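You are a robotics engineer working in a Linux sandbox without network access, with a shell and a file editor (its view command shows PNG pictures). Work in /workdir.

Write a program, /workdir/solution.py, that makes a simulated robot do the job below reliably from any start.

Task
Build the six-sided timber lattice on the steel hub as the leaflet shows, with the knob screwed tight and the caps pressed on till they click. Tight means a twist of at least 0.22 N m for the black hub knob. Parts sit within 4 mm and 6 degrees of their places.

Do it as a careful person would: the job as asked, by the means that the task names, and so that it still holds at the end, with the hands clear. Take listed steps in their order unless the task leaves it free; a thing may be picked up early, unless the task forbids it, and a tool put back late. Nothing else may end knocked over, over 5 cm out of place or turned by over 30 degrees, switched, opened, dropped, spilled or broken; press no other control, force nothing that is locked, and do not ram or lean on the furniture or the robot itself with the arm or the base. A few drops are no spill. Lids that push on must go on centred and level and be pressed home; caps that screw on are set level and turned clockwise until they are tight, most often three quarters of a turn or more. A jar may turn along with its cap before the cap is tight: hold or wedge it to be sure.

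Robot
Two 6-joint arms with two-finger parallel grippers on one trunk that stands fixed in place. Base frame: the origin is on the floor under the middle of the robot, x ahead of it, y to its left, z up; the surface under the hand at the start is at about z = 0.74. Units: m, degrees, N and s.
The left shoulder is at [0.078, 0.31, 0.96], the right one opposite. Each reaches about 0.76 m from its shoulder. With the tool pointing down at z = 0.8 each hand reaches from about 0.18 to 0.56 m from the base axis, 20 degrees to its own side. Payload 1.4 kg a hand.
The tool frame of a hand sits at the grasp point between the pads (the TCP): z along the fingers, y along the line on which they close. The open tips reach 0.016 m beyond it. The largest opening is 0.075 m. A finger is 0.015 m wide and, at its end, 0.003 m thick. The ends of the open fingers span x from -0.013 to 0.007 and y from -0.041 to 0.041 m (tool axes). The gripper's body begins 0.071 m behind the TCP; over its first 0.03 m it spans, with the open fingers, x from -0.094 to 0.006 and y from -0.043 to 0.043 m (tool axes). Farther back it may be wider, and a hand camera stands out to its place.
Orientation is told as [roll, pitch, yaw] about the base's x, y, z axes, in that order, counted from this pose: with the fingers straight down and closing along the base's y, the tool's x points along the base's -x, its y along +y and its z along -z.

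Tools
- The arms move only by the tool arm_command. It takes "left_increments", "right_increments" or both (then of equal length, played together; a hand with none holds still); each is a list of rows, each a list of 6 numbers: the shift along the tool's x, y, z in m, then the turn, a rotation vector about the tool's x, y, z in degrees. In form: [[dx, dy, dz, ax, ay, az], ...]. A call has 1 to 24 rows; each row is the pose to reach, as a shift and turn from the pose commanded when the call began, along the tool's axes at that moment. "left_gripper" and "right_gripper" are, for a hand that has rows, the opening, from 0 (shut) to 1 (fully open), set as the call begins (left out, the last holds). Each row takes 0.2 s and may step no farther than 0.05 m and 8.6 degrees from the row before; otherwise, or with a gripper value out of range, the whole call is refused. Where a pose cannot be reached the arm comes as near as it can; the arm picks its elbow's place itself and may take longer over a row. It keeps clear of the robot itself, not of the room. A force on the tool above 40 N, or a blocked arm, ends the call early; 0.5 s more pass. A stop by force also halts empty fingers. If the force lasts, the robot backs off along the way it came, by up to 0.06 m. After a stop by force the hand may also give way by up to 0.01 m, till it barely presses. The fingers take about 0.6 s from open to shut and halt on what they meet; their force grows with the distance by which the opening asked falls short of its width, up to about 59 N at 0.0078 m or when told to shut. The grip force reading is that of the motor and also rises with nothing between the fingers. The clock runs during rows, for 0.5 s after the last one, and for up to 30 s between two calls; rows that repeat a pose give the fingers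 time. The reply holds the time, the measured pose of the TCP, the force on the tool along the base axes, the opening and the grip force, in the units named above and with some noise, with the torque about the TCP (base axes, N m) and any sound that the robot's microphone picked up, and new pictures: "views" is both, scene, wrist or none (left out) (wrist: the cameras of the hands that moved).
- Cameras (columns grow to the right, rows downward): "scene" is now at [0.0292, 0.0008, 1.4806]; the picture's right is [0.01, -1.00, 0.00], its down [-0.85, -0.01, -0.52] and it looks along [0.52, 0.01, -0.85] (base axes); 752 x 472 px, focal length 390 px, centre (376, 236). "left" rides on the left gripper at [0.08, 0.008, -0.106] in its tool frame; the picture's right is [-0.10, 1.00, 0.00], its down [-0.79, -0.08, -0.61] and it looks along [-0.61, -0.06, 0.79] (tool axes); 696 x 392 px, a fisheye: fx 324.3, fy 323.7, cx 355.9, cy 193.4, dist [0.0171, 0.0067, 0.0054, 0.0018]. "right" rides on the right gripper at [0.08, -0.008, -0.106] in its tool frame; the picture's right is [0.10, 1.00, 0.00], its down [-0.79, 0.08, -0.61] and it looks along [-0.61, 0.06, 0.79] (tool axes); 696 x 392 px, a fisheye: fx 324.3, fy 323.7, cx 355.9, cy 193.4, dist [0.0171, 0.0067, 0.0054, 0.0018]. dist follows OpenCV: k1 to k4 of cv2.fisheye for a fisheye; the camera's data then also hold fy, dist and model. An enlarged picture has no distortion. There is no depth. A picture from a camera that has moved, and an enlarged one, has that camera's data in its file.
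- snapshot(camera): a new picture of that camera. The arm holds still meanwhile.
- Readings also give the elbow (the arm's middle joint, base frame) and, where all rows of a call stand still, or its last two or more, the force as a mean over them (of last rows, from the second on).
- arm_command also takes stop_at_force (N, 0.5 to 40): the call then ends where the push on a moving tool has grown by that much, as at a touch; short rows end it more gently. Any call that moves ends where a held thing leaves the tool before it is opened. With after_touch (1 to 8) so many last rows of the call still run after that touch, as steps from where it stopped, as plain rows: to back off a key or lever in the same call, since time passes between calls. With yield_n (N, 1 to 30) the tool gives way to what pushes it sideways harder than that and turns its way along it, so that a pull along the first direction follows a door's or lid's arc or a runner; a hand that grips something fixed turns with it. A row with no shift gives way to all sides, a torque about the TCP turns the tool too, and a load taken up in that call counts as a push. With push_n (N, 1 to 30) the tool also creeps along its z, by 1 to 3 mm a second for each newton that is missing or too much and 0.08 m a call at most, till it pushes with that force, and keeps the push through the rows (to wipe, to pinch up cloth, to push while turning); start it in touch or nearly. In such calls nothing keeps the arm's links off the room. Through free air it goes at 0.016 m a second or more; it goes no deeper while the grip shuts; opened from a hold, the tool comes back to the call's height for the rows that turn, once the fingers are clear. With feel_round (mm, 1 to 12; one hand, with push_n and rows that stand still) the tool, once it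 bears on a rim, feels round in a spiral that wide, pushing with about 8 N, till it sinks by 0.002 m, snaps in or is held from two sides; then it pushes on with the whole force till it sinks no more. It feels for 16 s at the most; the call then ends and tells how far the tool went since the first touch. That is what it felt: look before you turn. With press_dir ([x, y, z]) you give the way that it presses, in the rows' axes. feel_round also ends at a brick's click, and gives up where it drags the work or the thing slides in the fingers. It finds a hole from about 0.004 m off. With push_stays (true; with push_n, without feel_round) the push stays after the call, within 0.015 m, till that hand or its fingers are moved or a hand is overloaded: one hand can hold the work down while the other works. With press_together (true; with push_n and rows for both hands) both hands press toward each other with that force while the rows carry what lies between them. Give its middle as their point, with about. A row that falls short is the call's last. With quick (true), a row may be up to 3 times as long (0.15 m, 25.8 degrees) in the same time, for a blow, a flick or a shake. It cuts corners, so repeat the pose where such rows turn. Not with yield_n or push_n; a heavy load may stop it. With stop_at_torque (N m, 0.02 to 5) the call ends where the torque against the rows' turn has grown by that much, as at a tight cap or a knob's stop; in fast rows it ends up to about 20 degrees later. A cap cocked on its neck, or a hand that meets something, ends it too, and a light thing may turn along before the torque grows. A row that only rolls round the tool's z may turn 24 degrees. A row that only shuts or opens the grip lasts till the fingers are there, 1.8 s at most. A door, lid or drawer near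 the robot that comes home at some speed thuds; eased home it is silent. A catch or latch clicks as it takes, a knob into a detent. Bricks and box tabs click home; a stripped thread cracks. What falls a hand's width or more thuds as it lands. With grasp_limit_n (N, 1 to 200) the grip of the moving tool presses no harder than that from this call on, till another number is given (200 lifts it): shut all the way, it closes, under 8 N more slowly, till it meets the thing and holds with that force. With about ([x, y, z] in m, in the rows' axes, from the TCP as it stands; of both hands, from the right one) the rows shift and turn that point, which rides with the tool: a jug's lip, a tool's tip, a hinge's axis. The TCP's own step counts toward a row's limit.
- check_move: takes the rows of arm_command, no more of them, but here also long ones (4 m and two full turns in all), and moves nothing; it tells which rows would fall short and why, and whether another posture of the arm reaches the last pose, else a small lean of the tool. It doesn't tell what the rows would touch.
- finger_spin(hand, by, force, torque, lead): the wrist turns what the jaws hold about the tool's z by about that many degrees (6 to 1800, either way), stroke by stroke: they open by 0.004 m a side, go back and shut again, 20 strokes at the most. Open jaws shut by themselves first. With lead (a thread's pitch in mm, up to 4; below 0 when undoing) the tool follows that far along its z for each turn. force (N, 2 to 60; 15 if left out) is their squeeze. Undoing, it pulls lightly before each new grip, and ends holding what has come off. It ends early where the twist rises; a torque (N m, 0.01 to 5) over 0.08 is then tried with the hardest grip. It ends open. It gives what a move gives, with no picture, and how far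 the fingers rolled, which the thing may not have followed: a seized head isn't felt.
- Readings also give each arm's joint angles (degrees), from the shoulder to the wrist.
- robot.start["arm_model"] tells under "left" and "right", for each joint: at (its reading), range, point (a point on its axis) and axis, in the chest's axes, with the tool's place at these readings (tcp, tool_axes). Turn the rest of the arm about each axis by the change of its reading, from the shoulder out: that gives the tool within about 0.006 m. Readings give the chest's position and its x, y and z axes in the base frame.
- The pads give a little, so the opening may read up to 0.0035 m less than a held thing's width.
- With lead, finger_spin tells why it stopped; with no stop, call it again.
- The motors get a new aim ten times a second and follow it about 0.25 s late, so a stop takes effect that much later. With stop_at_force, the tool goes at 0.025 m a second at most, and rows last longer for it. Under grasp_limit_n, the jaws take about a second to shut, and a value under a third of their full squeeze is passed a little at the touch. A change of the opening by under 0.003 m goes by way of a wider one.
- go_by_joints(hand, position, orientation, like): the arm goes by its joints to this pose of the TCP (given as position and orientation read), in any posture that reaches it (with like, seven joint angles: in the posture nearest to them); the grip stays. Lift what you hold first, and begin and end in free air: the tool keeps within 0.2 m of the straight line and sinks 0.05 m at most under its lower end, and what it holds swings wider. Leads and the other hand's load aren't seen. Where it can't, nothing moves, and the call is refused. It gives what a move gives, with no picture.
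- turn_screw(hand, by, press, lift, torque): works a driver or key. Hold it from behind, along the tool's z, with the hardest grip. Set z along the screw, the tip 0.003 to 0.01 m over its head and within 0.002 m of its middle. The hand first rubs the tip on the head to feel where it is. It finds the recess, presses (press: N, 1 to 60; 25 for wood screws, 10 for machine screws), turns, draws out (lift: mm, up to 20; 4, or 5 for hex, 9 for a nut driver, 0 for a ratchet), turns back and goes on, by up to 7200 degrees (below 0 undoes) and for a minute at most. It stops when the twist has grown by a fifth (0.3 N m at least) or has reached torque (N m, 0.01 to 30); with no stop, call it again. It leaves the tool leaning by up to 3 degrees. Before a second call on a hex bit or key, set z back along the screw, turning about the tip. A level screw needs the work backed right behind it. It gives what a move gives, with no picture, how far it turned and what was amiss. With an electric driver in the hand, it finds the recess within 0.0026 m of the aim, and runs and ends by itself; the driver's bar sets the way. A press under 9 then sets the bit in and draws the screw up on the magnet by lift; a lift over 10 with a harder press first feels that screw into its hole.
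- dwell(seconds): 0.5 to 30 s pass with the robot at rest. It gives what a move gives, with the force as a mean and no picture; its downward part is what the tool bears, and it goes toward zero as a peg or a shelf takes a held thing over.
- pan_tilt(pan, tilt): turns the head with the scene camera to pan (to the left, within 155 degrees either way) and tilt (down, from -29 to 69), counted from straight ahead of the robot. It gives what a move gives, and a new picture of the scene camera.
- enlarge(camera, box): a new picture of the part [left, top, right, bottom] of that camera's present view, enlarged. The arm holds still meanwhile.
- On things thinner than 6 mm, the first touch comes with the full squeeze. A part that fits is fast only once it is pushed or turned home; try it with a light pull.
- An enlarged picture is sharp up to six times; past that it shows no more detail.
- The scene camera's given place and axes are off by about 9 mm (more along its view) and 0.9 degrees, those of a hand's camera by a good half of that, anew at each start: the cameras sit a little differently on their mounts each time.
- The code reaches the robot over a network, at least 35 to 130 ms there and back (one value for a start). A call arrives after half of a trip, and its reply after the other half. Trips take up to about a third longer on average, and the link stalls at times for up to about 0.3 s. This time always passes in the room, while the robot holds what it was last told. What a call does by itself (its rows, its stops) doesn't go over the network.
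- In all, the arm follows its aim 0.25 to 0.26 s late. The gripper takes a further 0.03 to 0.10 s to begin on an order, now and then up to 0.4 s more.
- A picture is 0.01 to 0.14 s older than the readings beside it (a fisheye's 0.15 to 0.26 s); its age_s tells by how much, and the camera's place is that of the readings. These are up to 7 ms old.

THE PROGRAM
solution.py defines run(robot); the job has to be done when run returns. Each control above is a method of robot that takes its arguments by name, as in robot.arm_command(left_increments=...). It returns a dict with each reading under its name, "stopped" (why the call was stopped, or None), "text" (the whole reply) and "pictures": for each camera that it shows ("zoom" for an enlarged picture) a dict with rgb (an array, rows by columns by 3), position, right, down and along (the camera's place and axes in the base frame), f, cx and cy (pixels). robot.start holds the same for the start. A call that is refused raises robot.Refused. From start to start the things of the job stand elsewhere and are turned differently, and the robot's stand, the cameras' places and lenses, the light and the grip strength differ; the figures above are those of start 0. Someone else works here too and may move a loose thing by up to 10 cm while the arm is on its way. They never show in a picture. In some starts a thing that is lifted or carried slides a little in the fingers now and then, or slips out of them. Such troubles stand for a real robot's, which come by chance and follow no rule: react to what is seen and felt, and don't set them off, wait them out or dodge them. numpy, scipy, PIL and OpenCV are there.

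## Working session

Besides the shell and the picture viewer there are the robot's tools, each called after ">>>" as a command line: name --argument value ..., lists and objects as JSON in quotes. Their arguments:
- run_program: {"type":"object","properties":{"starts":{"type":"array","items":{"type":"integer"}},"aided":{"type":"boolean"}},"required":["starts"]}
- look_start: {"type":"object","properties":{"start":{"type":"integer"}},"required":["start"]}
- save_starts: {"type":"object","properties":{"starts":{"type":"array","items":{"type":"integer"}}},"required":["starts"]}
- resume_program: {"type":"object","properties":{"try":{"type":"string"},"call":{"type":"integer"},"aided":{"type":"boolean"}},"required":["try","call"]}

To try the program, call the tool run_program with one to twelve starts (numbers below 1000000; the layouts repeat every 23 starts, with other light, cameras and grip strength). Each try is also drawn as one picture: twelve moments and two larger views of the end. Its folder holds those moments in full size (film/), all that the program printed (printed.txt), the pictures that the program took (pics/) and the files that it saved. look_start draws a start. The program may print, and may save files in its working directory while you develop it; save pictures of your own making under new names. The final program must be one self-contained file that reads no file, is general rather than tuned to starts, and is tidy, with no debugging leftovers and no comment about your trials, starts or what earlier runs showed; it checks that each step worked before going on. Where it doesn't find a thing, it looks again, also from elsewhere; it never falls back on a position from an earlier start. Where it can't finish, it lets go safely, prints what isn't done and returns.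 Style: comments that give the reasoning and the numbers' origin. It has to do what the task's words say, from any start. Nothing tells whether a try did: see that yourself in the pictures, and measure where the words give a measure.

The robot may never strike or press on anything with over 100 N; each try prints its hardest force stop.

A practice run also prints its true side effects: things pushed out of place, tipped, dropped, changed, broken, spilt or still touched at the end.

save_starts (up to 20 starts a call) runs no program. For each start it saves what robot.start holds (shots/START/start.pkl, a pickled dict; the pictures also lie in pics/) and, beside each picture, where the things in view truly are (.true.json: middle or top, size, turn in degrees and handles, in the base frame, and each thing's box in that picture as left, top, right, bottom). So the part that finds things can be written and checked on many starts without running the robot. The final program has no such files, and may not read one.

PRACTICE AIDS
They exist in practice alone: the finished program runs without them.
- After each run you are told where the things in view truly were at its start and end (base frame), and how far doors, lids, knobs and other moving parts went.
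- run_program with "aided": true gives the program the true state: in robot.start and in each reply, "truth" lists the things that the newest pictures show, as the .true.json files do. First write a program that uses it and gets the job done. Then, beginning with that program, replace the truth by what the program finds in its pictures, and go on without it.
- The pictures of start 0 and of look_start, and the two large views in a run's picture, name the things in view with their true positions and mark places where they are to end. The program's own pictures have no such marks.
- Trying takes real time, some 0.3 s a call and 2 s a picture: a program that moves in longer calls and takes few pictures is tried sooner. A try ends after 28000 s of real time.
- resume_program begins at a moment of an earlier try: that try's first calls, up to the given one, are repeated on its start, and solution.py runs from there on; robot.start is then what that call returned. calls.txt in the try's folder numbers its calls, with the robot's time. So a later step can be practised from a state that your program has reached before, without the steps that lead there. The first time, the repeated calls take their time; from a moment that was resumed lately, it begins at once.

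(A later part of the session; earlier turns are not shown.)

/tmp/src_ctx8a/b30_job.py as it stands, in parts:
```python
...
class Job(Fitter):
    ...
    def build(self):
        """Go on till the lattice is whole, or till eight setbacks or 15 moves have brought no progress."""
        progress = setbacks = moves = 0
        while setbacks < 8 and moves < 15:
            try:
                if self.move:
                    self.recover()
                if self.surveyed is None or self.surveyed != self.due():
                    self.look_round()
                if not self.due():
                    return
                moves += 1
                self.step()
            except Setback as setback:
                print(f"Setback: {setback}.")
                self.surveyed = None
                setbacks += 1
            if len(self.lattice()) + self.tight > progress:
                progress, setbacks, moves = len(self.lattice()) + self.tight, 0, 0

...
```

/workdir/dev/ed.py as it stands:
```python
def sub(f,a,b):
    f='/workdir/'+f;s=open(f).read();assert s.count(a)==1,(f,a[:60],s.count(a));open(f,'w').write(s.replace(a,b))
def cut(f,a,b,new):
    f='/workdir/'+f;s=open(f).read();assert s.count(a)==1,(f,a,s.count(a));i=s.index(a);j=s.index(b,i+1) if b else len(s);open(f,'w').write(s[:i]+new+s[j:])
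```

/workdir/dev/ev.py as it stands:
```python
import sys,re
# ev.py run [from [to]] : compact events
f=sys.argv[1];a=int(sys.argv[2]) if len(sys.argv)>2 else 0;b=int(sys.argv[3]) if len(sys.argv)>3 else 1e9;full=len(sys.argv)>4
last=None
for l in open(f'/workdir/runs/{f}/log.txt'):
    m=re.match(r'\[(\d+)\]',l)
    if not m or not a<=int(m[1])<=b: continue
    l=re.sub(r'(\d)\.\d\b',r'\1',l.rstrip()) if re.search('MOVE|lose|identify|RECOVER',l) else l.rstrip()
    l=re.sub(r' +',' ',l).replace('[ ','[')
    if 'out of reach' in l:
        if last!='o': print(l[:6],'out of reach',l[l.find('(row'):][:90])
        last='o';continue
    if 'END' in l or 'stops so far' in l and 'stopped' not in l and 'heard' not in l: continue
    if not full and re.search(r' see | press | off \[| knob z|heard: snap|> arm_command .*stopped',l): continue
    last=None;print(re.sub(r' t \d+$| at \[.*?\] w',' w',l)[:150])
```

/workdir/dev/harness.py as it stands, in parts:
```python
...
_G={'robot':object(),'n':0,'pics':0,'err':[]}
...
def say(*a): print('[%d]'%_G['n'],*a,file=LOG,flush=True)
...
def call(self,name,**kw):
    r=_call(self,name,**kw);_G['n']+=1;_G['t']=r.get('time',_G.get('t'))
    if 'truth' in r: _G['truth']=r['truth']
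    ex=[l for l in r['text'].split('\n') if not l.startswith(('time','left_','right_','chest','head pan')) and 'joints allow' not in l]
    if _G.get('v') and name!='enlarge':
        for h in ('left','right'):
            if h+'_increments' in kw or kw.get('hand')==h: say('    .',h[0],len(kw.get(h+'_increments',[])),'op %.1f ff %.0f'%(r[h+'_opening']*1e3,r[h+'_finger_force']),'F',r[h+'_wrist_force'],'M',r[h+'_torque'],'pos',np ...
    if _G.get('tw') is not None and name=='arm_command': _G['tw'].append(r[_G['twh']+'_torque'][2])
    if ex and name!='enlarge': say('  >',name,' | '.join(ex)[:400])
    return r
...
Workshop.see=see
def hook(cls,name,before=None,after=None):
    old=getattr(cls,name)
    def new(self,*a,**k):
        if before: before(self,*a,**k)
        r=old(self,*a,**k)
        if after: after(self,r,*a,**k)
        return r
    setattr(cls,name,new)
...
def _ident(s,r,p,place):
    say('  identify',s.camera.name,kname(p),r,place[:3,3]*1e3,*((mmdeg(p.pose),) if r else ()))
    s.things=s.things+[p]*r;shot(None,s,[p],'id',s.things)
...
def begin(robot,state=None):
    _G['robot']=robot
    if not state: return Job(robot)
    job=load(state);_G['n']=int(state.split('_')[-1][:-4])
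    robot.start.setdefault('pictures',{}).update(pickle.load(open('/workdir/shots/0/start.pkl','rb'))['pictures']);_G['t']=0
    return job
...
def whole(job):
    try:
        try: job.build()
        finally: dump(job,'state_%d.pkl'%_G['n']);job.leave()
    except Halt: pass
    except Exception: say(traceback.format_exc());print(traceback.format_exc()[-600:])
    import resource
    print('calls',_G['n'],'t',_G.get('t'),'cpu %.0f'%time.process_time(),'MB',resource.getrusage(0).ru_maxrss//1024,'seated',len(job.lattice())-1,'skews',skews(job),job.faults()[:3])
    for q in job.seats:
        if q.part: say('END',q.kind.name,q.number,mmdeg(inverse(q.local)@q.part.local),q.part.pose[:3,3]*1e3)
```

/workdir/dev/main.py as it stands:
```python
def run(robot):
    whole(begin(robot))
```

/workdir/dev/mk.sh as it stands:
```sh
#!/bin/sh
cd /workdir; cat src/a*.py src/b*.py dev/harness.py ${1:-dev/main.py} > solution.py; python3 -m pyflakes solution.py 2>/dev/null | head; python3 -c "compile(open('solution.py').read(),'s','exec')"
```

>>> run_program --starts '[23,24,25,26,27,28,29,30,31,32,33,34]'

```text
start 23: the program ran to its end; ended at 16 s after 15 calls; force stops 0; side effects: none; picture: runs/024_start23/film.png
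truly, at the start (base frame, m): steel hub middle [0.461, -0.095, 0.76], turned -84.0 degrees; dark spoke middle [0.339, 0.239, 0.77], turned -99.0 degrees; dark spoke middle [0.431, 0.28, 0.77], turned -78.0 degrees; dark spoke middle [0.593, 0.428, 0.77], turned 87.0 degrees; dark spoke middle [0.518, 0.06, 0.77], turned 179.0 degrees; dark spoke middle [0.819, 0.215, 0.77], turned -145.0 degrees; dark spoke middle [0.457, 0.43, 0.77], turned -129.0 degrees; pale lath middle [0.427, -0.362, 0.745], turned -74.0 degrees; pale lath middle [0.672, -0.326, 0.745], turned -44.0 degrees; pale lath middle [0.371, -0.559, 0.745], turned 112.0 degrees; pale lath middle [0.575, -0.443, 0.745], turned -168.0 degrees; pale lath middle [0.412, -0.202, 0.745], turned -174.0 degrees; pale lath middle [0.619, -0.131, 0.745], turned 39.0 degrees; orange pin cap middle [0.362, 0.443, 0.748], turned -111.0 degrees; orange pin cap middle [0.366, 0.363, 0.748], turned -169.0 degrees; orange pin cap middle [0.722, 0.274, 0.748], turned -153.0 degrees
truly, at the end (base frame, m): steel hub middle [0.461, -0.095, 0.76], turned -84.0 degrees; dark spoke middle [0.339, 0.239, 0.77], turned -99.0 degrees; dark spoke middle [0.431, 0.28, 0.77], turned -78.0 degrees; dark spoke middle [0.593, 0.428, 0.77], turned 87.0 degrees; dark spoke middle [0.518, 0.06, 0.77], turned 179.0 degrees; dark spoke middle [0.819, 0.215, 0.77], turned -145.0 degrees; dark spoke middle [0.457, 0.43, 0.77], turned -129.0 degrees; pale lath middle [0.427, -0.362, 0.745], turned -74.0 degrees; pale lath middle [0.672, -0.326, 0.745], turned -44.0 degrees; pale lath middle [0.371, -0.559, 0.745], turned 112.0 degrees; pale lath middle [0.575, -0.443, 0.745], turned -168.0 degrees; pale lath middle [0.412, -0.202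, 0.745], turned -174.0 degrees; pale lath middle [0.619, -0.131, 0.745], turned 39.0 degrees; orange pin cap middle [0.362, 0.443, 0.748], turned -111.0 degrees; orange pin cap middle [0.366, 0.363, 0.748], turned -169.0 degrees; orange pin cap middle [0.722, 0.274, 0.748], turned -153.0 degrees
lambda s,r,p,place:_G['n']>14 and _ident(s,r,p,place))
                                                                 ~~~~~~^^^^^^^^^^^^^
  File "solution.py", line 2765, in _ident
    s.things=s.things+[p]*r;shot(None,s,[p],'id',s.things)
                            ~~~~^^^^^^^^^^^^^^^^^^^^^^^^^^
  File "solution.py", line 2726, in shot
    for t,o in sight.outlines(list(sight.visible(job.known() if job else things)),job.belief.x).items():
                                                                                  ^^^^^^^^^^
AttributeError: 'NoneType' object has no attribute 'belief'

calls 15 t 10.8 cpu 9 MB 252 seated 0 skews [] ["the knob isn't tight", "a spoke of step 2 isn't mounted", "a spoke of step 2 isn't mounted"]

start 24: the program ran to its end; ended at 18 s after 15 calls; force stops 0; side effects: none; picture: runs/024_start24/film.png
truly, at the start (base frame, m): steel hub middle [0.37, 0.112, 0.76], turned 160.0 degrees; dark spoke middle [0.385, 0.256, 0.77], turned -11.0 degrees; dark spoke middle [0.325, 0.432, 0.77], turned 86.0 degrees; dark spoke middle [0.708, 0.408, 0.77], turned 179.0 degrees; dark spoke middle [0.405, 0.368, 0.77], turned -117.0 degrees; dark spoke middle [0.547, 0.32, 0.77], turned 17.0 degrees; dark spoke middle [0.595, 0.507, 0.77], turned 70.0 degrees; pale lath middle [0.552, 0.0, 0.745], turned 176.0 degrees; pale lath middle [0.275, -0.127, 0.745], turned -97.0 degrees; pale lath middle [0.359, -0.079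, 0.745], turned -96.0 degrees; pale lath middle [0.421, -0.167, 0.745], turned -93.0 degrees; pale lath middle [0.562, -0.165, 0.745], turned -138.0 degrees; pale lath middle [0.58, -0.325, 0.745], turned 172.0 degrees; orange pin cap middle [0.277, 0.594, 0.748], turned -1.0 degrees; orange pin cap middle [0.23, 0.353, 0.748], turned 93.0 degrees; orange pin cap middle [0.33, 0.583, 0.748], turned 102.0 degrees
truly, at the end (base frame, m): steel hub middle [0.37, 0.112, 0.76], turned 160.0 degrees; dark spoke middle [0.385, 0.256, 0.77], turned -11.0 degrees; dark spoke middle [0.325, 0.432, 0.77], turned 86.0 degrees; dark spoke middle [0.708, 0.408, 0.77], turned 179.0 degrees; dark spoke middle [0.405, 0.368, 0.77], turned -117.0 degrees; dark spoke middle [0.547, 0.32, 0.77], turned 17.0 degrees; dark spoke middle [0.595, 0.507, 0.77], turned 70.0 degrees; pale lath middle [0.552, 0.0, 0.745], turned 176.0 degrees; pale lath middle [0.275, -0.127, 0.745], turned -97.0 degrees; pale lath middle [0.359, -0.079, 0.745], turned -96.0 degrees; pale lath middle [0.421, -0.167, 0.745], turned -93.0 degrees; pale lath middle [0.562, -0.165, 0.745], turned -138.0 degrees; pale lath middle [0.58, -0.325, 0.745], turned 172.0 degrees; orange pin cap middle [0.277, 0.594, 0.748], turned -1.0 degrees; orange pin cap middle [0.23, 0.353, 0.748], turned 93.0 degrees; orange pin cap middle [0.33, 0.583, 0.748], turned 102.0 degrees
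lambda s,r,p,place:_G['n']>14 and _ident(s,r,p,place))
                                                                 ~~~~~~^^^^^^^^^^^^^
  File "solution.py", line 2765, in _ident
    s.things=s.things+[p]*r;shot(None,s,[p],'id',s.things)
                            ~~~~^^^^^^^^^^^^^^^^^^^^^^^^^^
  File "solution.py", line 2726, in shot
    for t,o in sight.outlines(list(sight.visible(job.known() if job else things)),job.belief.x).items():
                                                                                  ^^^^^^^^^^
AttributeError: 'NoneType' object has no attribute 'belief'

calls 15 t 12.0 cpu 11 MB 252 seated 0 skews [] ["the knob isn't tight", "a spoke of step 2 isn't mounted", "a spoke of step 2 isn't mounted"]

start 25: the program ran to its end; ended at 19 s after 15 calls; force stops 0; side effects: none; picture: runs/024_start25/film.png
truly, at the start (base frame, m): steel hub middle [0.511, 0.044, 0.76], turned -1.0 degrees; dark spoke middle [0.365, 0.483, 0.77], turned 39.0 degrees; dark spoke middle [0.255, 0.065, 0.77], turned 66.0 degrees; dark spoke middle [0.519, 0.47, 0.77], turned 56.0 degrees; dark spoke middle [0.753, 0.257, 0.77], turned 106.0 degrees; dark spoke middle [0.41, 0.289, 0.77], turned -47.0 degrees; dark spoke middle [0.288, 0.258, 0.77], turned 77.0 degrees; pale lath middle [0.269, -0.312, 0.745], turned -98.0 degrees; pale lath middle [0.363, -0.162, 0.745], turned 116.0 degrees; pale lath middle [0.509, -0.178, 0.745], turned -99.0 degrees; pale lath middle [0.236, -0.112, 0.745], turned -90.0 degrees; pale lath middle [0.563, -0.395, 0.745], turned 30.0 degrees; pale lath middle [0.426, -0.358, 0.745], turned -103.0 degrees; orange pin cap middle [0.23, 0.225, 0.748], turned -50.0 degrees; orange pin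 cap middle [0.23, 0.164, 0.748], turned -88.0 degrees; orange pin cap middle [0.55, 0.264, 0.748], turned 103.0 degrees
truly, at the end (base frame, m): steel hub middle [0.511, 0.044, 0.76], turned -1.0 degrees; dark spoke middle [0.365, 0.483, 0.77], turned 39.0 degrees; dark spoke middle [0.255, 0.065, 0.77], turned 66.0 degrees; dark spoke middle [0.519, 0.47, 0.77], turned 56.0 degrees; dark spoke middle [0.753, 0.257, 0.77], turned 106.0 degrees; dark spoke middle [0.41, 0.289, 0.77], turned -47.0 degrees; dark spoke middle [0.288, 0.258, 0.77], turned 77.0 degrees; pale lath middle [0.269, -0.312, 0.745], turned -98.0 degrees; pale lath middle [0.363, -0.162, 0.745], turned 116.0 degrees; pale lath middle [0.509, -0.178, 0.745], turned -99.0 degrees; pale lath middle [0.236, -0.112, 0.745], turned -90.0 degrees; pale lath middle [0.563, -0.395, 0.745], turned 30.0 degrees; pale lath middle [0.426, -0.358, 0.745], turned -103.0 degrees; orange pin cap middle [0.23, 0.225, 0.748], turned -50.0 degrees; orange pin cap middle [0.23, 0.164, 0.748], turned -88.0 degrees; orange pin cap middle [0.55, 0.264, 0.748], turned 103.0 degrees
lambda s,r,p,place:_G['n']>14 and _ident(s,r,p,place))
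                                                                 ~~~~~~^^^^^^^^^^^^^
  File "solution.py", line 2765, in _ident
    s.things=s.things+[p]*r;shot(None,s,[p],'id',s.things)
                            ~~~~^^^^^^^^^^^^^^^^^^^^^^^^^^
  File "solution.py", line 2726, in shot
    for t,o in sight.outlines(list(sight.visible(job.known() if job else things)),job.belief.x).items():
                                                                                  ^^^^^^^^^^
AttributeError: 'NoneType' object has no attribute 'belief'

calls 15 t 12.2 cpu 11 MB 247 seated 0 skews [] ["the knob isn't tight", "a spoke of step 2 isn't mounted", "a spoke of step 2 isn't mounted"]

start 26: the program ran to its end; ended at 22 s after 15 calls; force stops 0; side effects: none; picture: runs/024_start26/film.png
truly, at the start (base frame, m): steel hub middle [0.433, 0.226, 0.76], turned -9.0 degrees; dark spoke middle [0.25, 0.382, 0.77], turned -78.0 degrees; dark spoke middle [0.326, 0.486, 0.77], turned 82.0 degrees; dark spoke middle [0.258, 0.133, 0.77], turned 98.0 degrees; dark spoke middle [0.475, 0.381, 0.77], turned 96.0 degrees; dark spoke middle [0.572, 0.147, 0.77], turned -107.0 degrees; dark spoke middle [0.537, 0.609, 0.77], turned -133.0 degrees; pale lath middle [0.424, -0.022, 0.745], turned 98.0 degrees; pale lath middle [0.328, -0.183, 0.745], turned 90.0 degrees; pale lath middle [0.399, -0.223, 0.745], turned -92.0 degrees; pale lath middle [0.301, -0.009, 0.745], turned 155.0 degrees; pale lath middle [0.545, -0.04, 0.745], turned 149.0 degrees; pale lath middle [0.523, -0.183, 0.745], turned -7.0 degrees; orange pin cap middle [0.334, 0.305, 0.748], turned 164.0 degrees; orange pin cap middle [0.562, 0.449, 0.748], turned -63.0 degrees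; orange pin cap middle [0.481, 0.488, 0.748], turned 29.0 degrees
truly, at the end (base frame, m): steel hub middle [0.433, 0.226, 0.76], turned -9.0 degrees; dark spoke middle [0.25, 0.382, 0.77], turned -78.0 degrees; dark spoke middle [0.326, 0.486, 0.77], turned 82.0 degrees; dark spoke middle [0.258, 0.133, 0.77], turned 98.0 degrees; dark spoke middle [0.475, 0.381, 0.77], turned 96.0 degrees; dark spoke middle [0.572, 0.147, 0.77], turned -107.0 degrees; dark spoke middle [0.537, 0.609, 0.77], turned -133.0 degrees; pale lath middle [0.424, -0.022, 0.745], turned 98.0 degrees; pale lath middle [0.328, -0.183, 0.745], turned 90.0 degrees; pale lath middle [0.399, -0.223, 0.745], turned -92.0 degrees; pale lath middle [0.301, -0.009, 0.745], turned 155.0 degrees; pale lath middle [0.545, -0.04, 0.745], turned 149.0 degrees; pale lath middle [0.523, -0.183, 0.745], turned -7.0 degrees; orange pin cap middle [0.334, 0.305, 0.748], turned 164.0 degrees; orange pin cap middle [0.562, 0.449, 0.748], turned -63.0 degrees; orange pin cap middle [0.481, 0.488, 0.748], turned 29.0 degrees
lambda s,r,p,place:_G['n']>14 and _ident(s,r,p,place))
                                                                 ~~~~~~^^^^^^^^^^^^^
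  File "solution.py", line 2765, in _ident
    s.things=s.things+[p]*r;shot(None,s,[p],'id',s.things)
                            ~~~~^^^^^^^^^^^^^^^^^^^^^^^^^^
  File "solution.py", line 2726, in shot
    for t,o in sight.outlines(list(sight.visible(job.known() if job else things)),job.belief.x).items():
                                                                                  ^^^^^^^^^^
AttributeError: 'NoneType' object has no attribute 'belief'

calls 15 t 13.8 cpu 12 MB 254 seated 0 skews [] ["the knob isn't tight", "a spoke of step 2 isn't mounted", "a spoke of step 2 isn't mounted"]

start 27: the program ran to its end; ended at 19 s after 15 calls; force stops 0; side effects: none; picture: runs/024_start27/film.png
truly, at the start (base frame, m): steel hub middle [0.511, 0.047, 0.76], turned -18.0 degrees; dark spoke middle [0.476, 0.547, 0.77], turned -65.0 degrees; dark spoke middle [0.559, 0.208, 0.77], turned -136.0 degrees; dark spoke middle [0.411, 0.393, 0.77], turned -26.0 degrees; dark spoke middle [0.444, 0.308, 0.77], turned -179.0 degrees; dark spoke middle [0.67, -0.035, 0.77], turned -89.0 degrees; dark spoke middle [0.726, 0.369, 0.77], turned -150.0 degrees; pale lath middle [0.368, -0.025, 0.745], turned 96.0 degrees; pale lath middle [0.459, -0.316, 0.745], turned -74.0 degrees; pale lath middle [0.444, -0.119, 0.745], turned -82.0 degrees; pale lath middle [0.546, -0.476, 0.745], turned -105.0 degrees; pale lath middle [0.563, -0.284, 0.745], turned -91.0 degrees; pale lath middle [0.675, -0.26, 0.745], turned -123.0 degrees; orange pin cap middle [0.557, 0.346, 0.748], turned 35.0 degrees; orange pin cap middle [0.526, 0.397, 0.748], turned -38.0 degrees; orange pin cap middle [0.583, 0.431, 0.748], turned 119.0 degrees
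truly, at the end (base frame, m): steel hub middle [0.511, 0.047, 0.76], turned -18.0 degrees; dark spoke middle [0.476, 0.547, 0.77], turned -65.0 degrees; dark spoke middle [0.559, 0.208, 0.77], turned -136.0 degrees; dark spoke middle [0.411, 0.393, 0.77], turned -26.0 degrees; dark spoke middle [0.444, 0.308, 0.77], turned -179.0 degrees; dark spoke middle [0.67, -0.035, 0.77], turned -89.0 degrees; dark spoke middle [0.726, 0.369, 0.77], turned -150.0 degrees; pale lath middle [0.368, -0.025, 0.745], turned 96.0 degrees; pale lath middle [0.459, -0.316, 0.745], turned -74.0 degrees; pale lath middle [0.444, -0.119, 0.745], turned -82.0 degrees; pale lath middle [0.546, -0.476, 0.745], turned -105.0 degrees; pale lath middle [0.563, -0.284, 0.745], turned -91.0 degrees; pale lath middle [0.675, -0.26, 0.745], turned -123.0 degrees; orange pin cap middle [0.557, 0.346, 0.748], turned 35.0 degrees; orange pin cap middle [0.526, 0.397, 0.748], turned -38.0 degrees; orange pin cap middle [0.583, 0.431, 0.748], turned 119.0 degrees
lambda s,r,p,place:_G['n']>14 and _ident(s,r,p,place))
                                                                 ~~~~~~^^^^^^^^^^^^^
  File "solution.py", line 2765, in _ident
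    s.things=s.things+[p]*r;shot(None,s,[p],'id',s.things)
                            ~~~~^^^^^^^^^^^^^^^^^^^^^^^^^^
  File "solution.py", line 2726, in shot
    for t,o in sight.outlines(list(sight.visible(job.known() if job else things)),job.belief.x).items():
                                                                                  ^^^^^^^^^^
AttributeError: 'NoneType' object has no attribute 'belief'

calls 15 t 12.3 cpu 9 MB 258 seated 0 skews [] ["the knob isn't tight", "a spoke of step 2 isn't mounted", "a spoke of step 2 isn't mounted"]

start 28: the program ran to its end; ended at 22 s after 15 calls; force stops 0; side effects: none; picture: runs/024_start28/film.png
truly, at the start (base frame, m): steel hub middle [0.267, 0.1, 0.76], turned -39.0 degrees; dark spoke middle [0.288, 0.416, 0.77], turned -83.0 degrees; dark spoke middle [0.474, 0.548, 0.77], turned 124.0 degrees; dark spoke middle [0.352, 0.712, 0.77], turned -4.0 degrees; dark spoke middle [0.275, 0.275, 0.77], turned -162.0 degrees; dark spoke middle [0.535, 0.72, 0.77], turned 147.0 degrees; dark spoke middle [0.429, 0.229, 0.77], turned -147.0 degrees; pale lath middle [0.389, -0.286, 0.745], turned 8.0 degrees; pale lath middle [0.386, 0.061, 0.745], turned -91.0 degrees; pale lath middle [0.442, -0.218, 0.745], turned 0.0 degrees; pale lath middle [0.43, -0.005, 0.745], turned -90.0 degrees; pale lath middle [0.531, 0.246, 0.745], turned 90.0 degrees; pale lath middle [0.563, -0.097, 0.745], turned -153.0 degrees; orange pin cap middle [0.312, 0.558, 0.748], turned -138.0 degrees; orange pin cap middle [0.242, 0.556, 0.748], turned 146.0 degrees; orange pin cap middle [0.356, 0.519, 0.748], turned 24.0 degrees
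truly, at the end (base frame, m): steel hub middle [0.267, 0.1, 0.76], turned -39.0 degrees; dark spoke middle [0.288, 0.416, 0.77], turned -83.0 degrees; dark spoke middle [0.474, 0.548, 0.77], turned 124.0 degrees; dark spoke middle [0.352, 0.712, 0.77], turned -4.0 degrees; dark spoke middle [0.275, 0.275, 0.77], turned -162.0 degrees; dark spoke middle [0.535, 0.72, 0.77], turned 147.0 degrees; dark spoke middle [0.429, 0.229, 0.77], turned -147.0 degrees; pale lath middle [0.389, -0.286, 0.745], turned 8.0 degrees; pale lath middle [0.386, 0.061, 0.745], turned -91.0 degrees; pale lath middle [0.442, -0.218, 0.745], turned 0.0 degrees; pale lath middle [0.43, -0.005, 0.745], turned -90.0 degrees; pale lath middle [0.531, 0.246, 0.745], turned 90.0 degrees; pale lath middle [0.563, -0.097, 0.745], turned -153.0 degrees; orange pin cap middle [0.312, 0.558, 0.748], turned -138.0 degrees; orange pin cap middle [0.242, 0.556, 0.748], turned 146.0 degrees; orange pin cap middle [0.356, 0.519, 0.748], turned 24.0 degrees
lambda s,r,p,place:_G['n']>14 and _ident(s,r,p,place))
                                                                 ~~~~~~^^^^^^^^^^^^^
  File "solution.py", line 2765, in _ident
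    s.things=s.things+[p]*r;shot(None,s,[p],'id',s.things)
                            ~~~~^^^^^^^^^^^^^^^^^^^^^^^^^^
  File "solution.py", line 2726, in shot
    for t,o in sight.outlines(list(sight.visible(job.known() if job else things)),job.belief.x).items():
                                                                                  ^^^^^^^^^^
AttributeError: 'NoneType' object has no attribute 'belief'

calls 15 t 14.5 cpu 12 MB 262 seated 0 skews [] ["the knob isn't tight", "a spoke of step 2 isn't mounted", "a spoke of step 2 isn't mounted"]

start 29: the program ran to its end; ended at 20 s after 15 calls; force stops 0; side effects: none; picture: runs/024_start29/film.png
truly, at the start (base frame, m): steel hub middle [0.415, 0.12, 0.76], turned -90.0 degrees; dark spoke middle [0.308, 0.382, 0.77], turned 115.0 degrees; dark spoke middle [0.28, 0.118, 0.77], turned -2.0 degrees; dark spoke middle [0.628, 0.513, 0.77], turned 143.0 degrees; dark spoke middle [0.353, 0.553, 0.77], turned 130.0 degrees; dark spoke middle [0.559, 0.186, 0.77], turned -21.0 degrees; dark spoke middle [0.656, 0.413, 0.77], turned -10.0 degrees; pale lath middle [0.235, -0.151, 0.745], turned -87.0 degrees; pale lath middle [0.385, -0.175, 0.745], turned -168.0 degrees; pale lath middle [0.375, -0.382, 0.745], turned -89.0 degrees; pale lath middle [0.438, -0.071, 0.745], turned -1.0 degrees; pale lath middle [0.673, -0.22, 0.745], turned 74.0 degrees; pale lath middle [0.579, -0.19, 0.745], turned -77.0 degrees; orange pin cap middle [0.235, 0.247, 0.748], turned -142.0 degrees; orange pin cap middle [0.514, 0.393, 0.748], turned 94.0 degrees; orange pin cap middle [0.544, 0.662, 0.748], turned -58.0 degrees
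truly, at the end (base frame, m): steel hub middle [0.415, 0.12, 0.76], turned -90.0 degrees; dark spoke middle [0.308, 0.382, 0.77], turned 115.0 degrees; dark spoke middle [0.28, 0.118, 0.77], turned -2.0 degrees; dark spoke middle [0.628, 0.513, 0.77], turned 143.0 degrees; dark spoke middle [0.353, 0.553, 0.77], turned 130.0 degrees; dark spoke middle [0.559, 0.186, 0.77], turned -21.0 degrees; dark spoke middle [0.656, 0.413, 0.77], turned -10.0 degrees; pale lath middle [0.235, -0.151, 0.745], turned -87.0 degrees; pale lath middle [0.385, -0.175, 0.745], turned -168.0 degrees; pale lath middle [0.375, -0.382, 0.745], turned -89.0 degrees; pale lath middle [0.438, -0.071, 0.745], turned -1.0 degrees; pale lath middle [0.673, -0.22, 0.745], turned 74.0 degrees; pale lath middle [0.579, -0.19, 0.745], turned -77.0 degrees; orange pin cap middle [0.235, 0.247, 0.748], turned -142.0 degrees; orange pin cap middle [0.514, 0.393, 0.748], turned 94.0 degrees; orange pin cap middle [0.544, 0.662, 0.748], turned -58.0 degrees
lambda s,r,p,place:_G['n']>14 and _ident(s,r,p,place))
                                                                 ~~~~~~^^^^^^^^^^^^^
  File "solution.py", line 2765, in _ident
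    s.things=s.things+[p]*r;shot(None,s,[p],'id',s.things)
                            ~~~~^^^^^^^^^^^^^^^^^^^^^^^^^^
  File "solution.py", line 2726, in shot
    for t,o in sight.outlines(list(sight.visible(job.known() if job else things)),job.belief.x).items():
                                                                                  ^^^^^^^^^^
AttributeError: 'NoneType' object has no attribute 'belief'

calls 15 t 14.1 cpu 9 MB 266 seated 0 skews [] ["the knob isn't tight", "a spoke of step 2 isn't mounted", "a spoke of step 2 isn't mounted"]

start 30: the program ran to its end; ended at 19 s after 15 calls; force stops 0; side effects: none; picture: runs/024_start30/film.png
truly, at the start (base frame, m): steel hub middle [0.455, 0.138, 0.76], turned 96.0 degrees; dark spoke middle [0.326, 0.309, 0.77], turned -127.0 degrees; dark spoke middle [0.301, 0.564, 0.77], turned -64.0 degrees; dark spoke middle [0.303, 0.157, 0.77], turned -59.0 degrees; dark spoke middle [0.435, 0.567, 0.77], turned 48.0 degrees; dark spoke middle [0.656, 0.511, 0.77], turned 67.0 degrees; dark spoke middle [0.53, 0.312, 0.77], turned -102.0 degrees; pale lath middle [0.357, -0.083, 0.745], turned 102.0 degrees; pale lath middle [0.444, -0.309, 0.745], turned -12.0 degrees; pale lath middle [0.471, -0.153, 0.745], turned 84.0 degrees; pale lath middle [0.703, -0.142, 0.745], turned -175.0 degrees; pale lath middle [0.56, -0.174, 0.745], turned -89.0 degrees; pale lath middle [0.535, 0.039, 0.745], turned -173.0 degrees; orange pin cap middle [0.408, 0.659, 0.748], turned 117.0 degrees; orange pin cap middle [0.408, 0.368, 0.748], turned -40.0 degrees; orange pin cap middle [0.566, 0.557, 0.748], turned 7.0 degrees
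truly, at the end (base frame, m): steel hub middle [0.455, 0.138, 0.76], turned 96.0 degrees; dark spoke middle [0.326, 0.309, 0.77], turned -127.0 degrees; dark spoke middle [0.301, 0.564, 0.77], turned -64.0 degrees; dark spoke middle [0.303, 0.157, 0.77], turned -59.0 degrees; dark spoke middle [0.435, 0.567, 0.77], turned 48.0 degrees; dark spoke middle [0.656, 0.511, 0.77], turned 67.0 degrees; dark spoke middle [0.53, 0.312, 0.77], turned -102.0 degrees; pale lath middle [0.357, -0.083, 0.745], turned 102.0 degrees; pale lath middle [0.444, -0.309, 0.745], turned -12.0 degrees; pale lath middle [0.471, -0.153, 0.745], turned 84.0 degrees; pale lath middle [0.703, -0.142, 0.745], turned -175.0 degrees; pale lath middle [0.56, -0.174, 0.745], turned -89.0 degrees; pale lath middle [0.535, 0.039, 0.745], turned -173.0 degrees; orange pin cap middle [0.408, 0.659, 0.748], turned 117.0 degrees; orange pin cap middle [0.408, 0.368, 0.748], turned -40.0 degrees; orange pin cap middle [0.566, 0.557, 0.748], turned 7.0 degrees
lambda s,r,p,place:_G['n']>14 and _ident(s,r,p,place))
                                                                 ~~~~~~^^^^^^^^^^^^^
  File "solution.py", line 2765, in _ident
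    s.things=s.things+[p]*r;shot(None,s,[p],'id',s.things)
                            ~~~~^^^^^^^^^^^^^^^^^^^^^^^^^^
  File "solution.py", line 2726, in shot
    for t,o in sight.outlines(list(sight.visible(job.known() if job else things)),job.belief.x).items():
                                                                                  ^^^^^^^^^^
AttributeError: 'NoneType' object has no attribute 'belief'

calls 15 t 10.5 cpu 12 MB 249 seated 0 skews [] ["the knob isn't tight", "a spoke of step 2 isn't mounted", "a spoke of step 2 isn't mounted"]

start 31: the program ran to its end; ended at 17 s after 15 calls; force stops 0; side effects: none; picture: runs/024_start31/film.png
truly, at the start (base frame, m): steel hub middle [0.453, 0.02, 0.76], turned -126.0 degrees; dark spoke middle [0.317, 0.045, 0.77], turned 75.0 degrees; dark spoke middle [0.578, 0.343, 0.77], turned 17.0 degrees; dark spoke middle [0.427, 0.213, 0.77], turned -97.0 degrees; dark spoke middle [0.366, 0.286, 0.77], turned 84.0 degrees; dark spoke middle [0.551, 0.12, 0.77], turned 0.0 degrees; dark spoke middle [0.567, 0.241, 0.77], turned 17.0 degrees; pale lath middle [0.501, -0.395, 0.745], turned -22.0 degrees; pale lath middle [0.304, -0.386, 0.745], turned -93.0 degrees; pale lath middle [0.35, -0.202, 0.745], turned -136.0 degrees; pale lath middle [0.486, -0.189, 0.745], turned -84.0 degrees; pale lath middle [0.582, -0.207, 0.745], turned 63.0 degrees; pale lath middle [0.717, -0.426, 0.745], turned 117.0 degrees; orange pin cap middle [0.441, 0.361, 0.748], turned -35.0 degrees; orange pin cap middle [0.293, 0.351, 0.748], turned -131.0 degrees; orange pin cap middle [0.34, 0.447, 0.748], turned -104.0 degrees
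truly, at the end (base frame, m): steel hub middle [0.453, 0.02, 0.76], turned -126.0 degrees; dark spoke middle [0.317, 0.045, 0.77], turned 75.0 degrees; dark spoke middle [0.578, 0.343, 0.77], turned 17.0 degrees; dark spoke middle [0.427, 0.213, 0.77], turned -97.0 degrees; dark spoke middle [0.366, 0.286, 0.77], turned 84.0 degrees; dark spoke middle [0.551, 0.12, 0.77], turned 0.0 degrees; dark spoke middle [0.567, 0.241, 0.77], turned 17.0 degrees; pale lath middle [0.501, -0.395, 0.745], turned -22.0 degrees; pale lath middle [0.304, -0.386, 0.745], turned -93.0 degrees; pale lath middle [0.35, -0.202, 0.745], turned -136.0 degrees; pale lath middle [0.486, -0.189, 0.745], turned -84.0 degrees; pale lath middle [0.582, -0.207, 0.745], turned 63.0 degrees; pale lath middle [0.717, -0.426, 0.745], turned 117.0 degrees; orange pin cap middle [0.441, 0.361, 0.748], turned -35.0 degrees; orange pin cap middle [0.293, 0.351, 0.748], turned -131.0 degrees; orange pin cap middle [0.34, 0.447, 0.748], turned -104.0 degrees
lambda s,r,p,place:_G['n']>14 and _ident(s,r,p,place))
                                                                 ~~~~~~^^^^^^^^^^^^^
  File "solution.py", line 2765, in _ident
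    s.things=s.things+[p]*r;shot(None,s,[p],'id',s.things)
                            ~~~~^^^^^^^^^^^^^^^^^^^^^^^^^^
  File "solution.py", line 2726, in shot
    for t,o in sight.outlines(list(sight.visible(job.known() if job else things)),job.belief.x).items():
                                                                                  ^^^^^^^^^^
AttributeError: 'NoneType' object has no attribute 'belief'

calls 15 t 10.4 cpu 11 MB 244 seated 0 skews [] ["the knob isn't tight", "a spoke of step 2 isn't mounted", "a spoke of step 2 isn't mounted"]

start 32: the program ran to its end; ended at 22 s after 15 calls; force stops 0; side effects: none; picture: runs/024_start32/film.png
truly, at the start (base frame, m): steel hub middle [0.446, -0.272, 0.76], turned -99.0 degrees; dark spoke middle [0.285, 0.202, 0.77], turned 101.0 degrees; dark spoke middle [0.517, -0.13, 0.77], turned -165.0 degrees; dark spoke middle [0.428, 0.114, 0.77], turned 99.0 degrees; dark spoke middle [0.519, 0.271, 0.77], turned -127.0 degrees; dark spoke middle [0.756, 0.307, 0.77], turned -62.0 degrees; dark spoke middle [0.574, -0.001, 0.77], turned 36.0 degrees; pale lath middle [0.548, -0.459, 0.745], turned -85.0 degrees; pale lath middle [0.628, -0.419, 0.745], turned 91.0 degrees; pale lath middle [0.328, -0.156, 0.745], turned -104.0 degrees; pale lath middle [0.482, -0.488, 0.745], turned -91.0 degrees; pale lath middle [0.381, -0.438, 0.745], turned 108.0 degrees; pale lath middle [0.625, -0.214, 0.745], turned -96.0 degrees; orange pin cap middle [0.529, 0.08, 0.748], turned -94.0 degrees; orange pin cap middle [0.324, 0.0, 0.748], turned 150.0 degrees; orange pin cap middle [0.435, 0.241, 0.748], turned -1.0 degrees
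truly, at the end (base frame, m): steel hub middle [0.446, -0.272, 0.76], turned -99.0 degrees; dark spoke middle [0.285, 0.202, 0.77], turned 101.0 degrees; dark spoke middle [0.517, -0.13, 0.77], turned -165.0 degrees; dark spoke middle [0.428, 0.114, 0.77], turned 99.0 degrees; dark spoke middle [0.519, 0.271, 0.77], turned -127.0 degrees; dark spoke middle [0.756, 0.307, 0.77], turned -62.0 degrees; dark spoke middle [0.574, -0.001, 0.77], turned 36.0 degrees; pale lath middle [0.548, -0.459, 0.745], turned -85.0 degrees; pale lath middle [0.628, -0.419, 0.745], turned 91.0 degrees; pale lath middle [0.328, -0.156, 0.745], turned -104.0 degrees; pale lath middle [0.482, -0.488, 0.745], turned -91.0 degrees; pale lath middle [0.381, -0.438, 0.745], turned 108.0 degrees; pale lath middle [0.625, -0.214, 0.745], turned -96.0 degrees; orange pin cap middle [0.529, 0.08, 0.748], turned -94.0 degrees; orange pin cap middle [0.324, 0.0, 0.748], turned 150.0 degrees; orange pin cap middle [0.435, 0.241, 0.748], turned -1.0 degrees
lambda s,r,p,place:_G['n']>14 and _ident(s,r,p,place))
                                                                 ~~~~~~^^^^^^^^^^^^^
  File "solution.py", line 2765, in _ident
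    s.things=s.things+[p]*r;shot(None,s,[p],'id',s.things)
                            ~~~~^^^^^^^^^^^^^^^^^^^^^^^^^^
  File "solution.py", line 2726, in shot
    for t,o in sight.outlines(list(sight.visible(job.known() if job else things)),job.belief.x).items():
                                                                                  ^^^^^^^^^^
AttributeError: 'NoneType' object has no attribute 'belief'

calls 15 t 15.0 cpu 12 MB 254 seated 0 skews [] ["the knob isn't tight", "a spoke of step 2 isn't mounted", "a spoke of step 2 isn't mounted"]

start 33: the program ran to its end; ended at 21 s after 15 calls; force stops 0; side effects: none; picture: runs/024_start33/film.png
truly, at the start (base frame, m): steel hub middle [0.517, 0.082, 0.76], turned 87.0 degrees; dark spoke middle [0.291, 0.262, 0.77], turned -85.0 degrees; dark spoke middle [0.372, 0.303, 0.77], turned 103.0 degrees; dark spoke middle [0.504, 0.494, 0.77], turned -27.0 degrees; dark spoke middle [0.719, 0.432, 0.77], turned 91.0 degrees; dark spoke middle [0.497, 0.301, 0.77], turned 29.0 degrees; dark spoke middle [0.637, 0.248, 0.77], turned 83.0 degrees; pale lath middle [0.389, -0.047, 0.745], turned 71.0 degrees; pale lath middle [0.315, -0.256, 0.745], turned 98.0 degrees; pale lath middle [0.579, -0.125, 0.745], turned -64.0 degrees; pale lath middle [0.309, 0.016, 0.745], turned 88.0 degrees; pale lath middle [0.47, -0.289, 0.745], turned -144.0 degrees; pale lath middle [0.67, -0.327, 0.745], turned 117.0 degrees; orange pin cap middle [0.371, 0.155, 0.748], turned -110.0 degrees; orange pin cap middle [0.456, 0.181, 0.748], turned -157.0 degrees; orange pin cap middle [0.345, 0.458, 0.748], turned 111.0 degrees
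truly, at the end (base frame, m): steel hub middle [0.517, 0.082, 0.76], turned 87.0 degrees; dark spoke middle [0.291, 0.262, 0.77], turned -85.0 degrees; dark spoke middle [0.372, 0.303, 0.77], turned 103.0 degrees; dark spoke middle [0.504, 0.494, 0.77], turned -27.0 degrees; dark spoke middle [0.719, 0.432, 0.77], turned 91.0 degrees; dark spoke middle [0.497, 0.301, 0.77], turned 29.0 degrees; dark spoke middle [0.637, 0.248, 0.77], turned 83.0 degrees; pale lath middle [0.389, -0.047, 0.745], turned 71.0 degrees; pale lath middle [0.315, -0.256, 0.745], turned 98.0 degrees; pale lath middle [0.579, -0.125, 0.745], turned -64.0 degrees; pale lath middle [0.309, 0.016, 0.745], turned 88.0 degrees; pale lath middle [0.47, -0.289, 0.745], turned -144.0 degrees; pale lath middle [0.67, -0.327, 0.745], turned 117.0 degrees; orange pin cap middle [0.371, 0.155, 0.748], turned -110.0 degrees; orange pin cap middle [0.456, 0.181, 0.748], turned -157.0 degrees; orange pin cap middle [0.345, 0.458, 0.748], turned 111.0 degrees
lambda s,r,p,place:_G['n']>14 and _ident(s,r,p,place))
                                                                 ~~~~~~^^^^^^^^^^^^^
  File "solution.py", line 2765, in _ident
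    s.things=s.things+[p]*r;shot(None,s,[p],'id',s.things)
                            ~~~~^^^^^^^^^^^^^^^^^^^^^^^^^^
  File "solution.py", line 2726, in shot
    for t,o in sight.outlines(list(sight.visible(job.known() if job else things)),job.belief.x).items():
                                                                                  ^^^^^^^^^^
AttributeError: 'NoneType' object has no attribute 'belief'

calls 15 t 13.2 cpu 12 MB 263 seated 0 skews [] ["the knob isn't tight", "a spoke of step 2 isn't mounted", "a spoke of step 2 isn't mounted"]

start 34: the program ran to its end; ended at 19 s after 15 calls; force stops 0; side effects: none; picture: runs/024_start34/film.png
truly, at the start (base frame, m): steel hub middle [0.561, -0.091, 0.76], turned -166.0 degrees; dark spoke middle [0.233, 0.186, 0.77], turned 106.0 degrees; dark spoke middle [0.432, 0.219, 0.77], turned -92.0 degrees; dark spoke middle [0.366, 0.356, 0.77], turned -95.0 degrees; dark spoke middle [0.299, 0.478, 0.77], turned -70.0 degrees; dark spoke middle [0.508, 0.12, 0.77], turned -107.0 degrees; dark spoke middle [0.544, 0.324, 0.77], turned 35.0 degrees; pale lath middle [0.304, -0.334, 0.745], turned 124.0 degrees; pale lath middle [0.36, -0.123, 0.745], turned -6.0 degrees; pale lath middle [0.324, 0.016, 0.745], turned 170.0 degrees; pale lath middle [0.638, -0.332, 0.745], turned 79.0 degrees; pale lath middle [0.51, -0.318, 0.745], turned -90.0 degrees; pale lath middle [0.581, -0.294, 0.745], turned -90.0 degrees; orange pin cap middle [0.429, 0.462, 0.748], turned -122.0 degrees; orange pin cap middle [0.534, 0.408, 0.748], turned 116.0 degrees; orange pin cap middle [0.305, 0.345, 0.748], turned -28.0 degrees
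truly, at the end (base frame, m): steel hub middle [0.561, -0.091, 0.76], turned -166.0 degrees; dark spoke middle [0.233, 0.186, 0.77], turned 106.0 degrees; dark spoke middle [0.432, 0.219, 0.77], turned -92.0 degrees; dark spoke middle [0.366, 0.356, 0.77], turned -95.0 degrees; dark spoke middle [0.299, 0.478, 0.77], turned -70.0 degrees; dark spoke middle [0.508, 0.12, 0.77], turned -107.0 degrees; dark spoke middle [0.544, 0.324, 0.77], turned 35.0 degrees; pale lath middle [0.304, -0.334, 0.745], turned 124.0 degrees; pale lath middle [0.36, -0.123, 0.745], turned -6.0 degrees; pale lath middle [0.324, 0.016, 0.745], turned 170.0 degrees; pale lath middle [0.638, -0.332, 0.745], turned 79.0 degrees; pale lath middle [0.51, -0.318, 0.745], turned -90.0 degrees; pale lath middle [0.581, -0.294, 0.745], turned -90.0 degrees; orange pin cap middle [0.429, 0.462, 0.748], turned -122.0 degrees; orange pin cap middle [0.534, 0.408, 0.748], turned 116.0 degrees; orange pin cap middle [0.305, 0.345, 0.748], turned -28.0 degrees
lambda s,r,p,place:_G['n']>14 and _ident(s,r,p,place))
                                                                 ~~~~~~^^^^^^^^^^^^^
  File "solution.py", line 2765, in _ident
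    s.things=s.things+[p]*r;shot(None,s,[p],'id',s.things)
                            ~~~~^^^^^^^^^^^^^^^^^^^^^^^^^^
  File "solution.py", line 2726, in shot
    for t,o in sight.outlines(list(sight.visible(job.known() if job else things)),job.belief.x).items():
                                                                                  ^^^^^^^^^^
AttributeError: 'NoneType' object has no attribute 'belief'

calls 15 t 12.5 cpu 9 MB 251 seated 0 skews [] ["the knob isn't tight", "a spoke of step 2 isn't mounted", "a spoke of step 2 isn't mounted"]
```

```bash
cd /workdir; PYTHONPATH=$PYTHONPATH:dev python3 - <<'E'
from ed import *
f='dev/harness.py'
sub(f,"else things)),job.belief.x).items():","else things)),sight.camera.belief.x).items():")
sub(f,"_G['n']>14 and _ident(s,r,p,place))","_G['n']>26 and _ident(s,r,p,place))")
sub(f,"    if 'truth' in r: _G['truth']=r['truth']\n","    if 'truth' in r: _G['truth']=r['truth']\n    if _G['n']==_G.get('halt'): raise Halt\n")
sub(f,"        if before: before(self,*a,**k)\n        r=old(self,*a,**k)\n        if after: after(self,r,*a,**k)\n","        safe(before,self,*a,**k)\n        r=old(self,*a,**k)\n        safe(after,self,r,*a,**k)\n")
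sub(f,"def hook(cls","def safe(f,*a,**k):\n    try: f and f(*a,**k)\n    except (Halt,Setback): raise\n    except Exception: say('HOOKERR',traceback.format_exc()[-300:])\ndef hook(cls")
sub(f,"print(traceback.format_exc()[-600:])","print(traceback.format_exc()[-200:])")
E
cat > dev/m1.py <<'E'
def run(robot):
    _G['halt']=110
    whole(begin(robot))
E
sh dev/mk.sh dev/m1.py; rm -rf runs/024_*
```

```text
(no output)
```

>>> run_program --starts '[23]'

```text
start 23: the program ran to its end; ended at 318 s after 115 calls; force stops 0; side effects: none; picture: runs/025_start23/film.png
truly, at the start (base frame, m): steel hub middle [0.461, -0.095, 0.76], turned -84.0 degrees; dark spoke middle [0.339, 0.239, 0.77], turned -99.0 degrees; dark spoke middle [0.431, 0.28, 0.77], turned -78.0 degrees; dark spoke middle [0.593, 0.428, 0.77], turned 87.0 degrees; dark spoke middle [0.518, 0.06, 0.77], turned 179.0 degrees; dark spoke middle [0.819, 0.215, 0.77], turned -145.0 degrees; dark spoke middle [0.457, 0.43, 0.77], turned -129.0 degrees; pale lath middle [0.427, -0.362, 0.745], turned -74.0 degrees; pale lath middle [0.672, -0.326, 0.745], turned -44.0 degrees; pale lath middle [0.371, -0.559, 0.745], turned 112.0 degrees; pale lath middle [0.575, -0.443, 0.745], turned -168.0 degrees; pale lath middle [0.412, -0.202, 0.745], turned -174.0 degrees; pale lath middle [0.619, -0.131, 0.745], turned 39.0 degrees; orange pin cap middle [0.362, 0.443, 0.748], turned -111.0 degrees; orange pin cap middle [0.366, 0.363, 0.748], turned -169.0 degrees; orange pin cap middle [0.722, 0.274, 0.748], turned -153.0 degrees
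truly, at the end (base frame, m): steel hub middle [0.421, 0.021, 0.76], turned -40.0 degrees; dark spoke middle [0.339, 0.239, 0.77], turned -99.0 degrees; dark spoke middle [0.431, 0.28, 0.77], turned -78.0 degrees; dark spoke middle [0.593, 0.428, 0.77], turned 87.0 degrees; dark spoke middle [0.49, -0.304, 0.77], turned 99.0 degrees; dark spoke middle [0.819, 0.215, 0.77], turned -145.0 degrees; dark spoke middle [0.457, 0.43, 0.77], turned -129.0 degrees; pale lath middle [0.427, -0.362, 0.745], turned -74.0 degrees; pale lath middle [0.672, -0.326, 0.745], turned -44.0 degrees; pale lath middle [0.371, -0.559, 0.745], turned 112.0 degrees; pale lath middle [0.575, -0.443, 0.745], turned -168.0 degrees; pale lath middle [0.325, 0.411, 0.745], turned -91.0 degrees; pale lath middle [0.599, -0.119, 0.745], turned 47.0 degrees; orange pin cap middle [0.362, 0.443, 0.748], turned -111.0 degrees; orange pin cap middle [0.366, 0.363, 0.748], turned -169.0 degrees; orange pin cap middle [0.722, 0.274, 0.748], turned -153.0 degrees
calls 115 t 318.0 cpu 88 MB 490 seated 0 skews [] ["the knob isn't tight", "a spoke of step 2 isn't mounted", "a spoke of step 2 isn't mounted"]
```

```bash
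cd /workdir; python3 dev/ev.py 025_start23; grep -c HOOKERR runs/025_start23/log.txt
```

```text
[42] identify left spoke True [458 427 740] [460 428 740 -0 -0 -129]
[42] ROUND step 2 missing [] hub [459.4 -94.9 35.4] skews []
[42] MOVE carry spoke 4 right to [487 -304] from [518 59 740] lean 0 tilt 36 w 22 cost 6 w
[56] MOVE carry hub 0 right to [419 20] from [459 -95 740] lean 0 tilt 12 w 8 cost 0 w
[67] MOVE carry lath 8 right to [599 -121] from [617 -132 740] lean 0 tilt 36 w 24 cost 72 w
[78] MOVE carry lath 12 right to [335 -295] from [409 -201 740] lean 0 tilt 0 w 24 cost 77 w
[90] MOVE carry lath 12 left to [324 411] from [334 -294 740] lean 0 tilt 36 w 24 cost 17 w
[106] MOVE sweep lath 12 left to [326 411] push spoke [820 211] -> [810 234] from [326 411 740] lean 0 tilt 12 w 24 cost -2 w
[110] RECOVER lath held False op 23 at [326 411 740]
0
```

```bash
cd /workdir; sed -i 's/till eight setbacks or 15 moves/till eight setbacks or 25 moves/; s/while setbacks < 8 and moves < 15:/while setbacks < 8 and moves < 25:/' src/b30_job.py; sh dev/mk.sh
```

```text
(no output)
```

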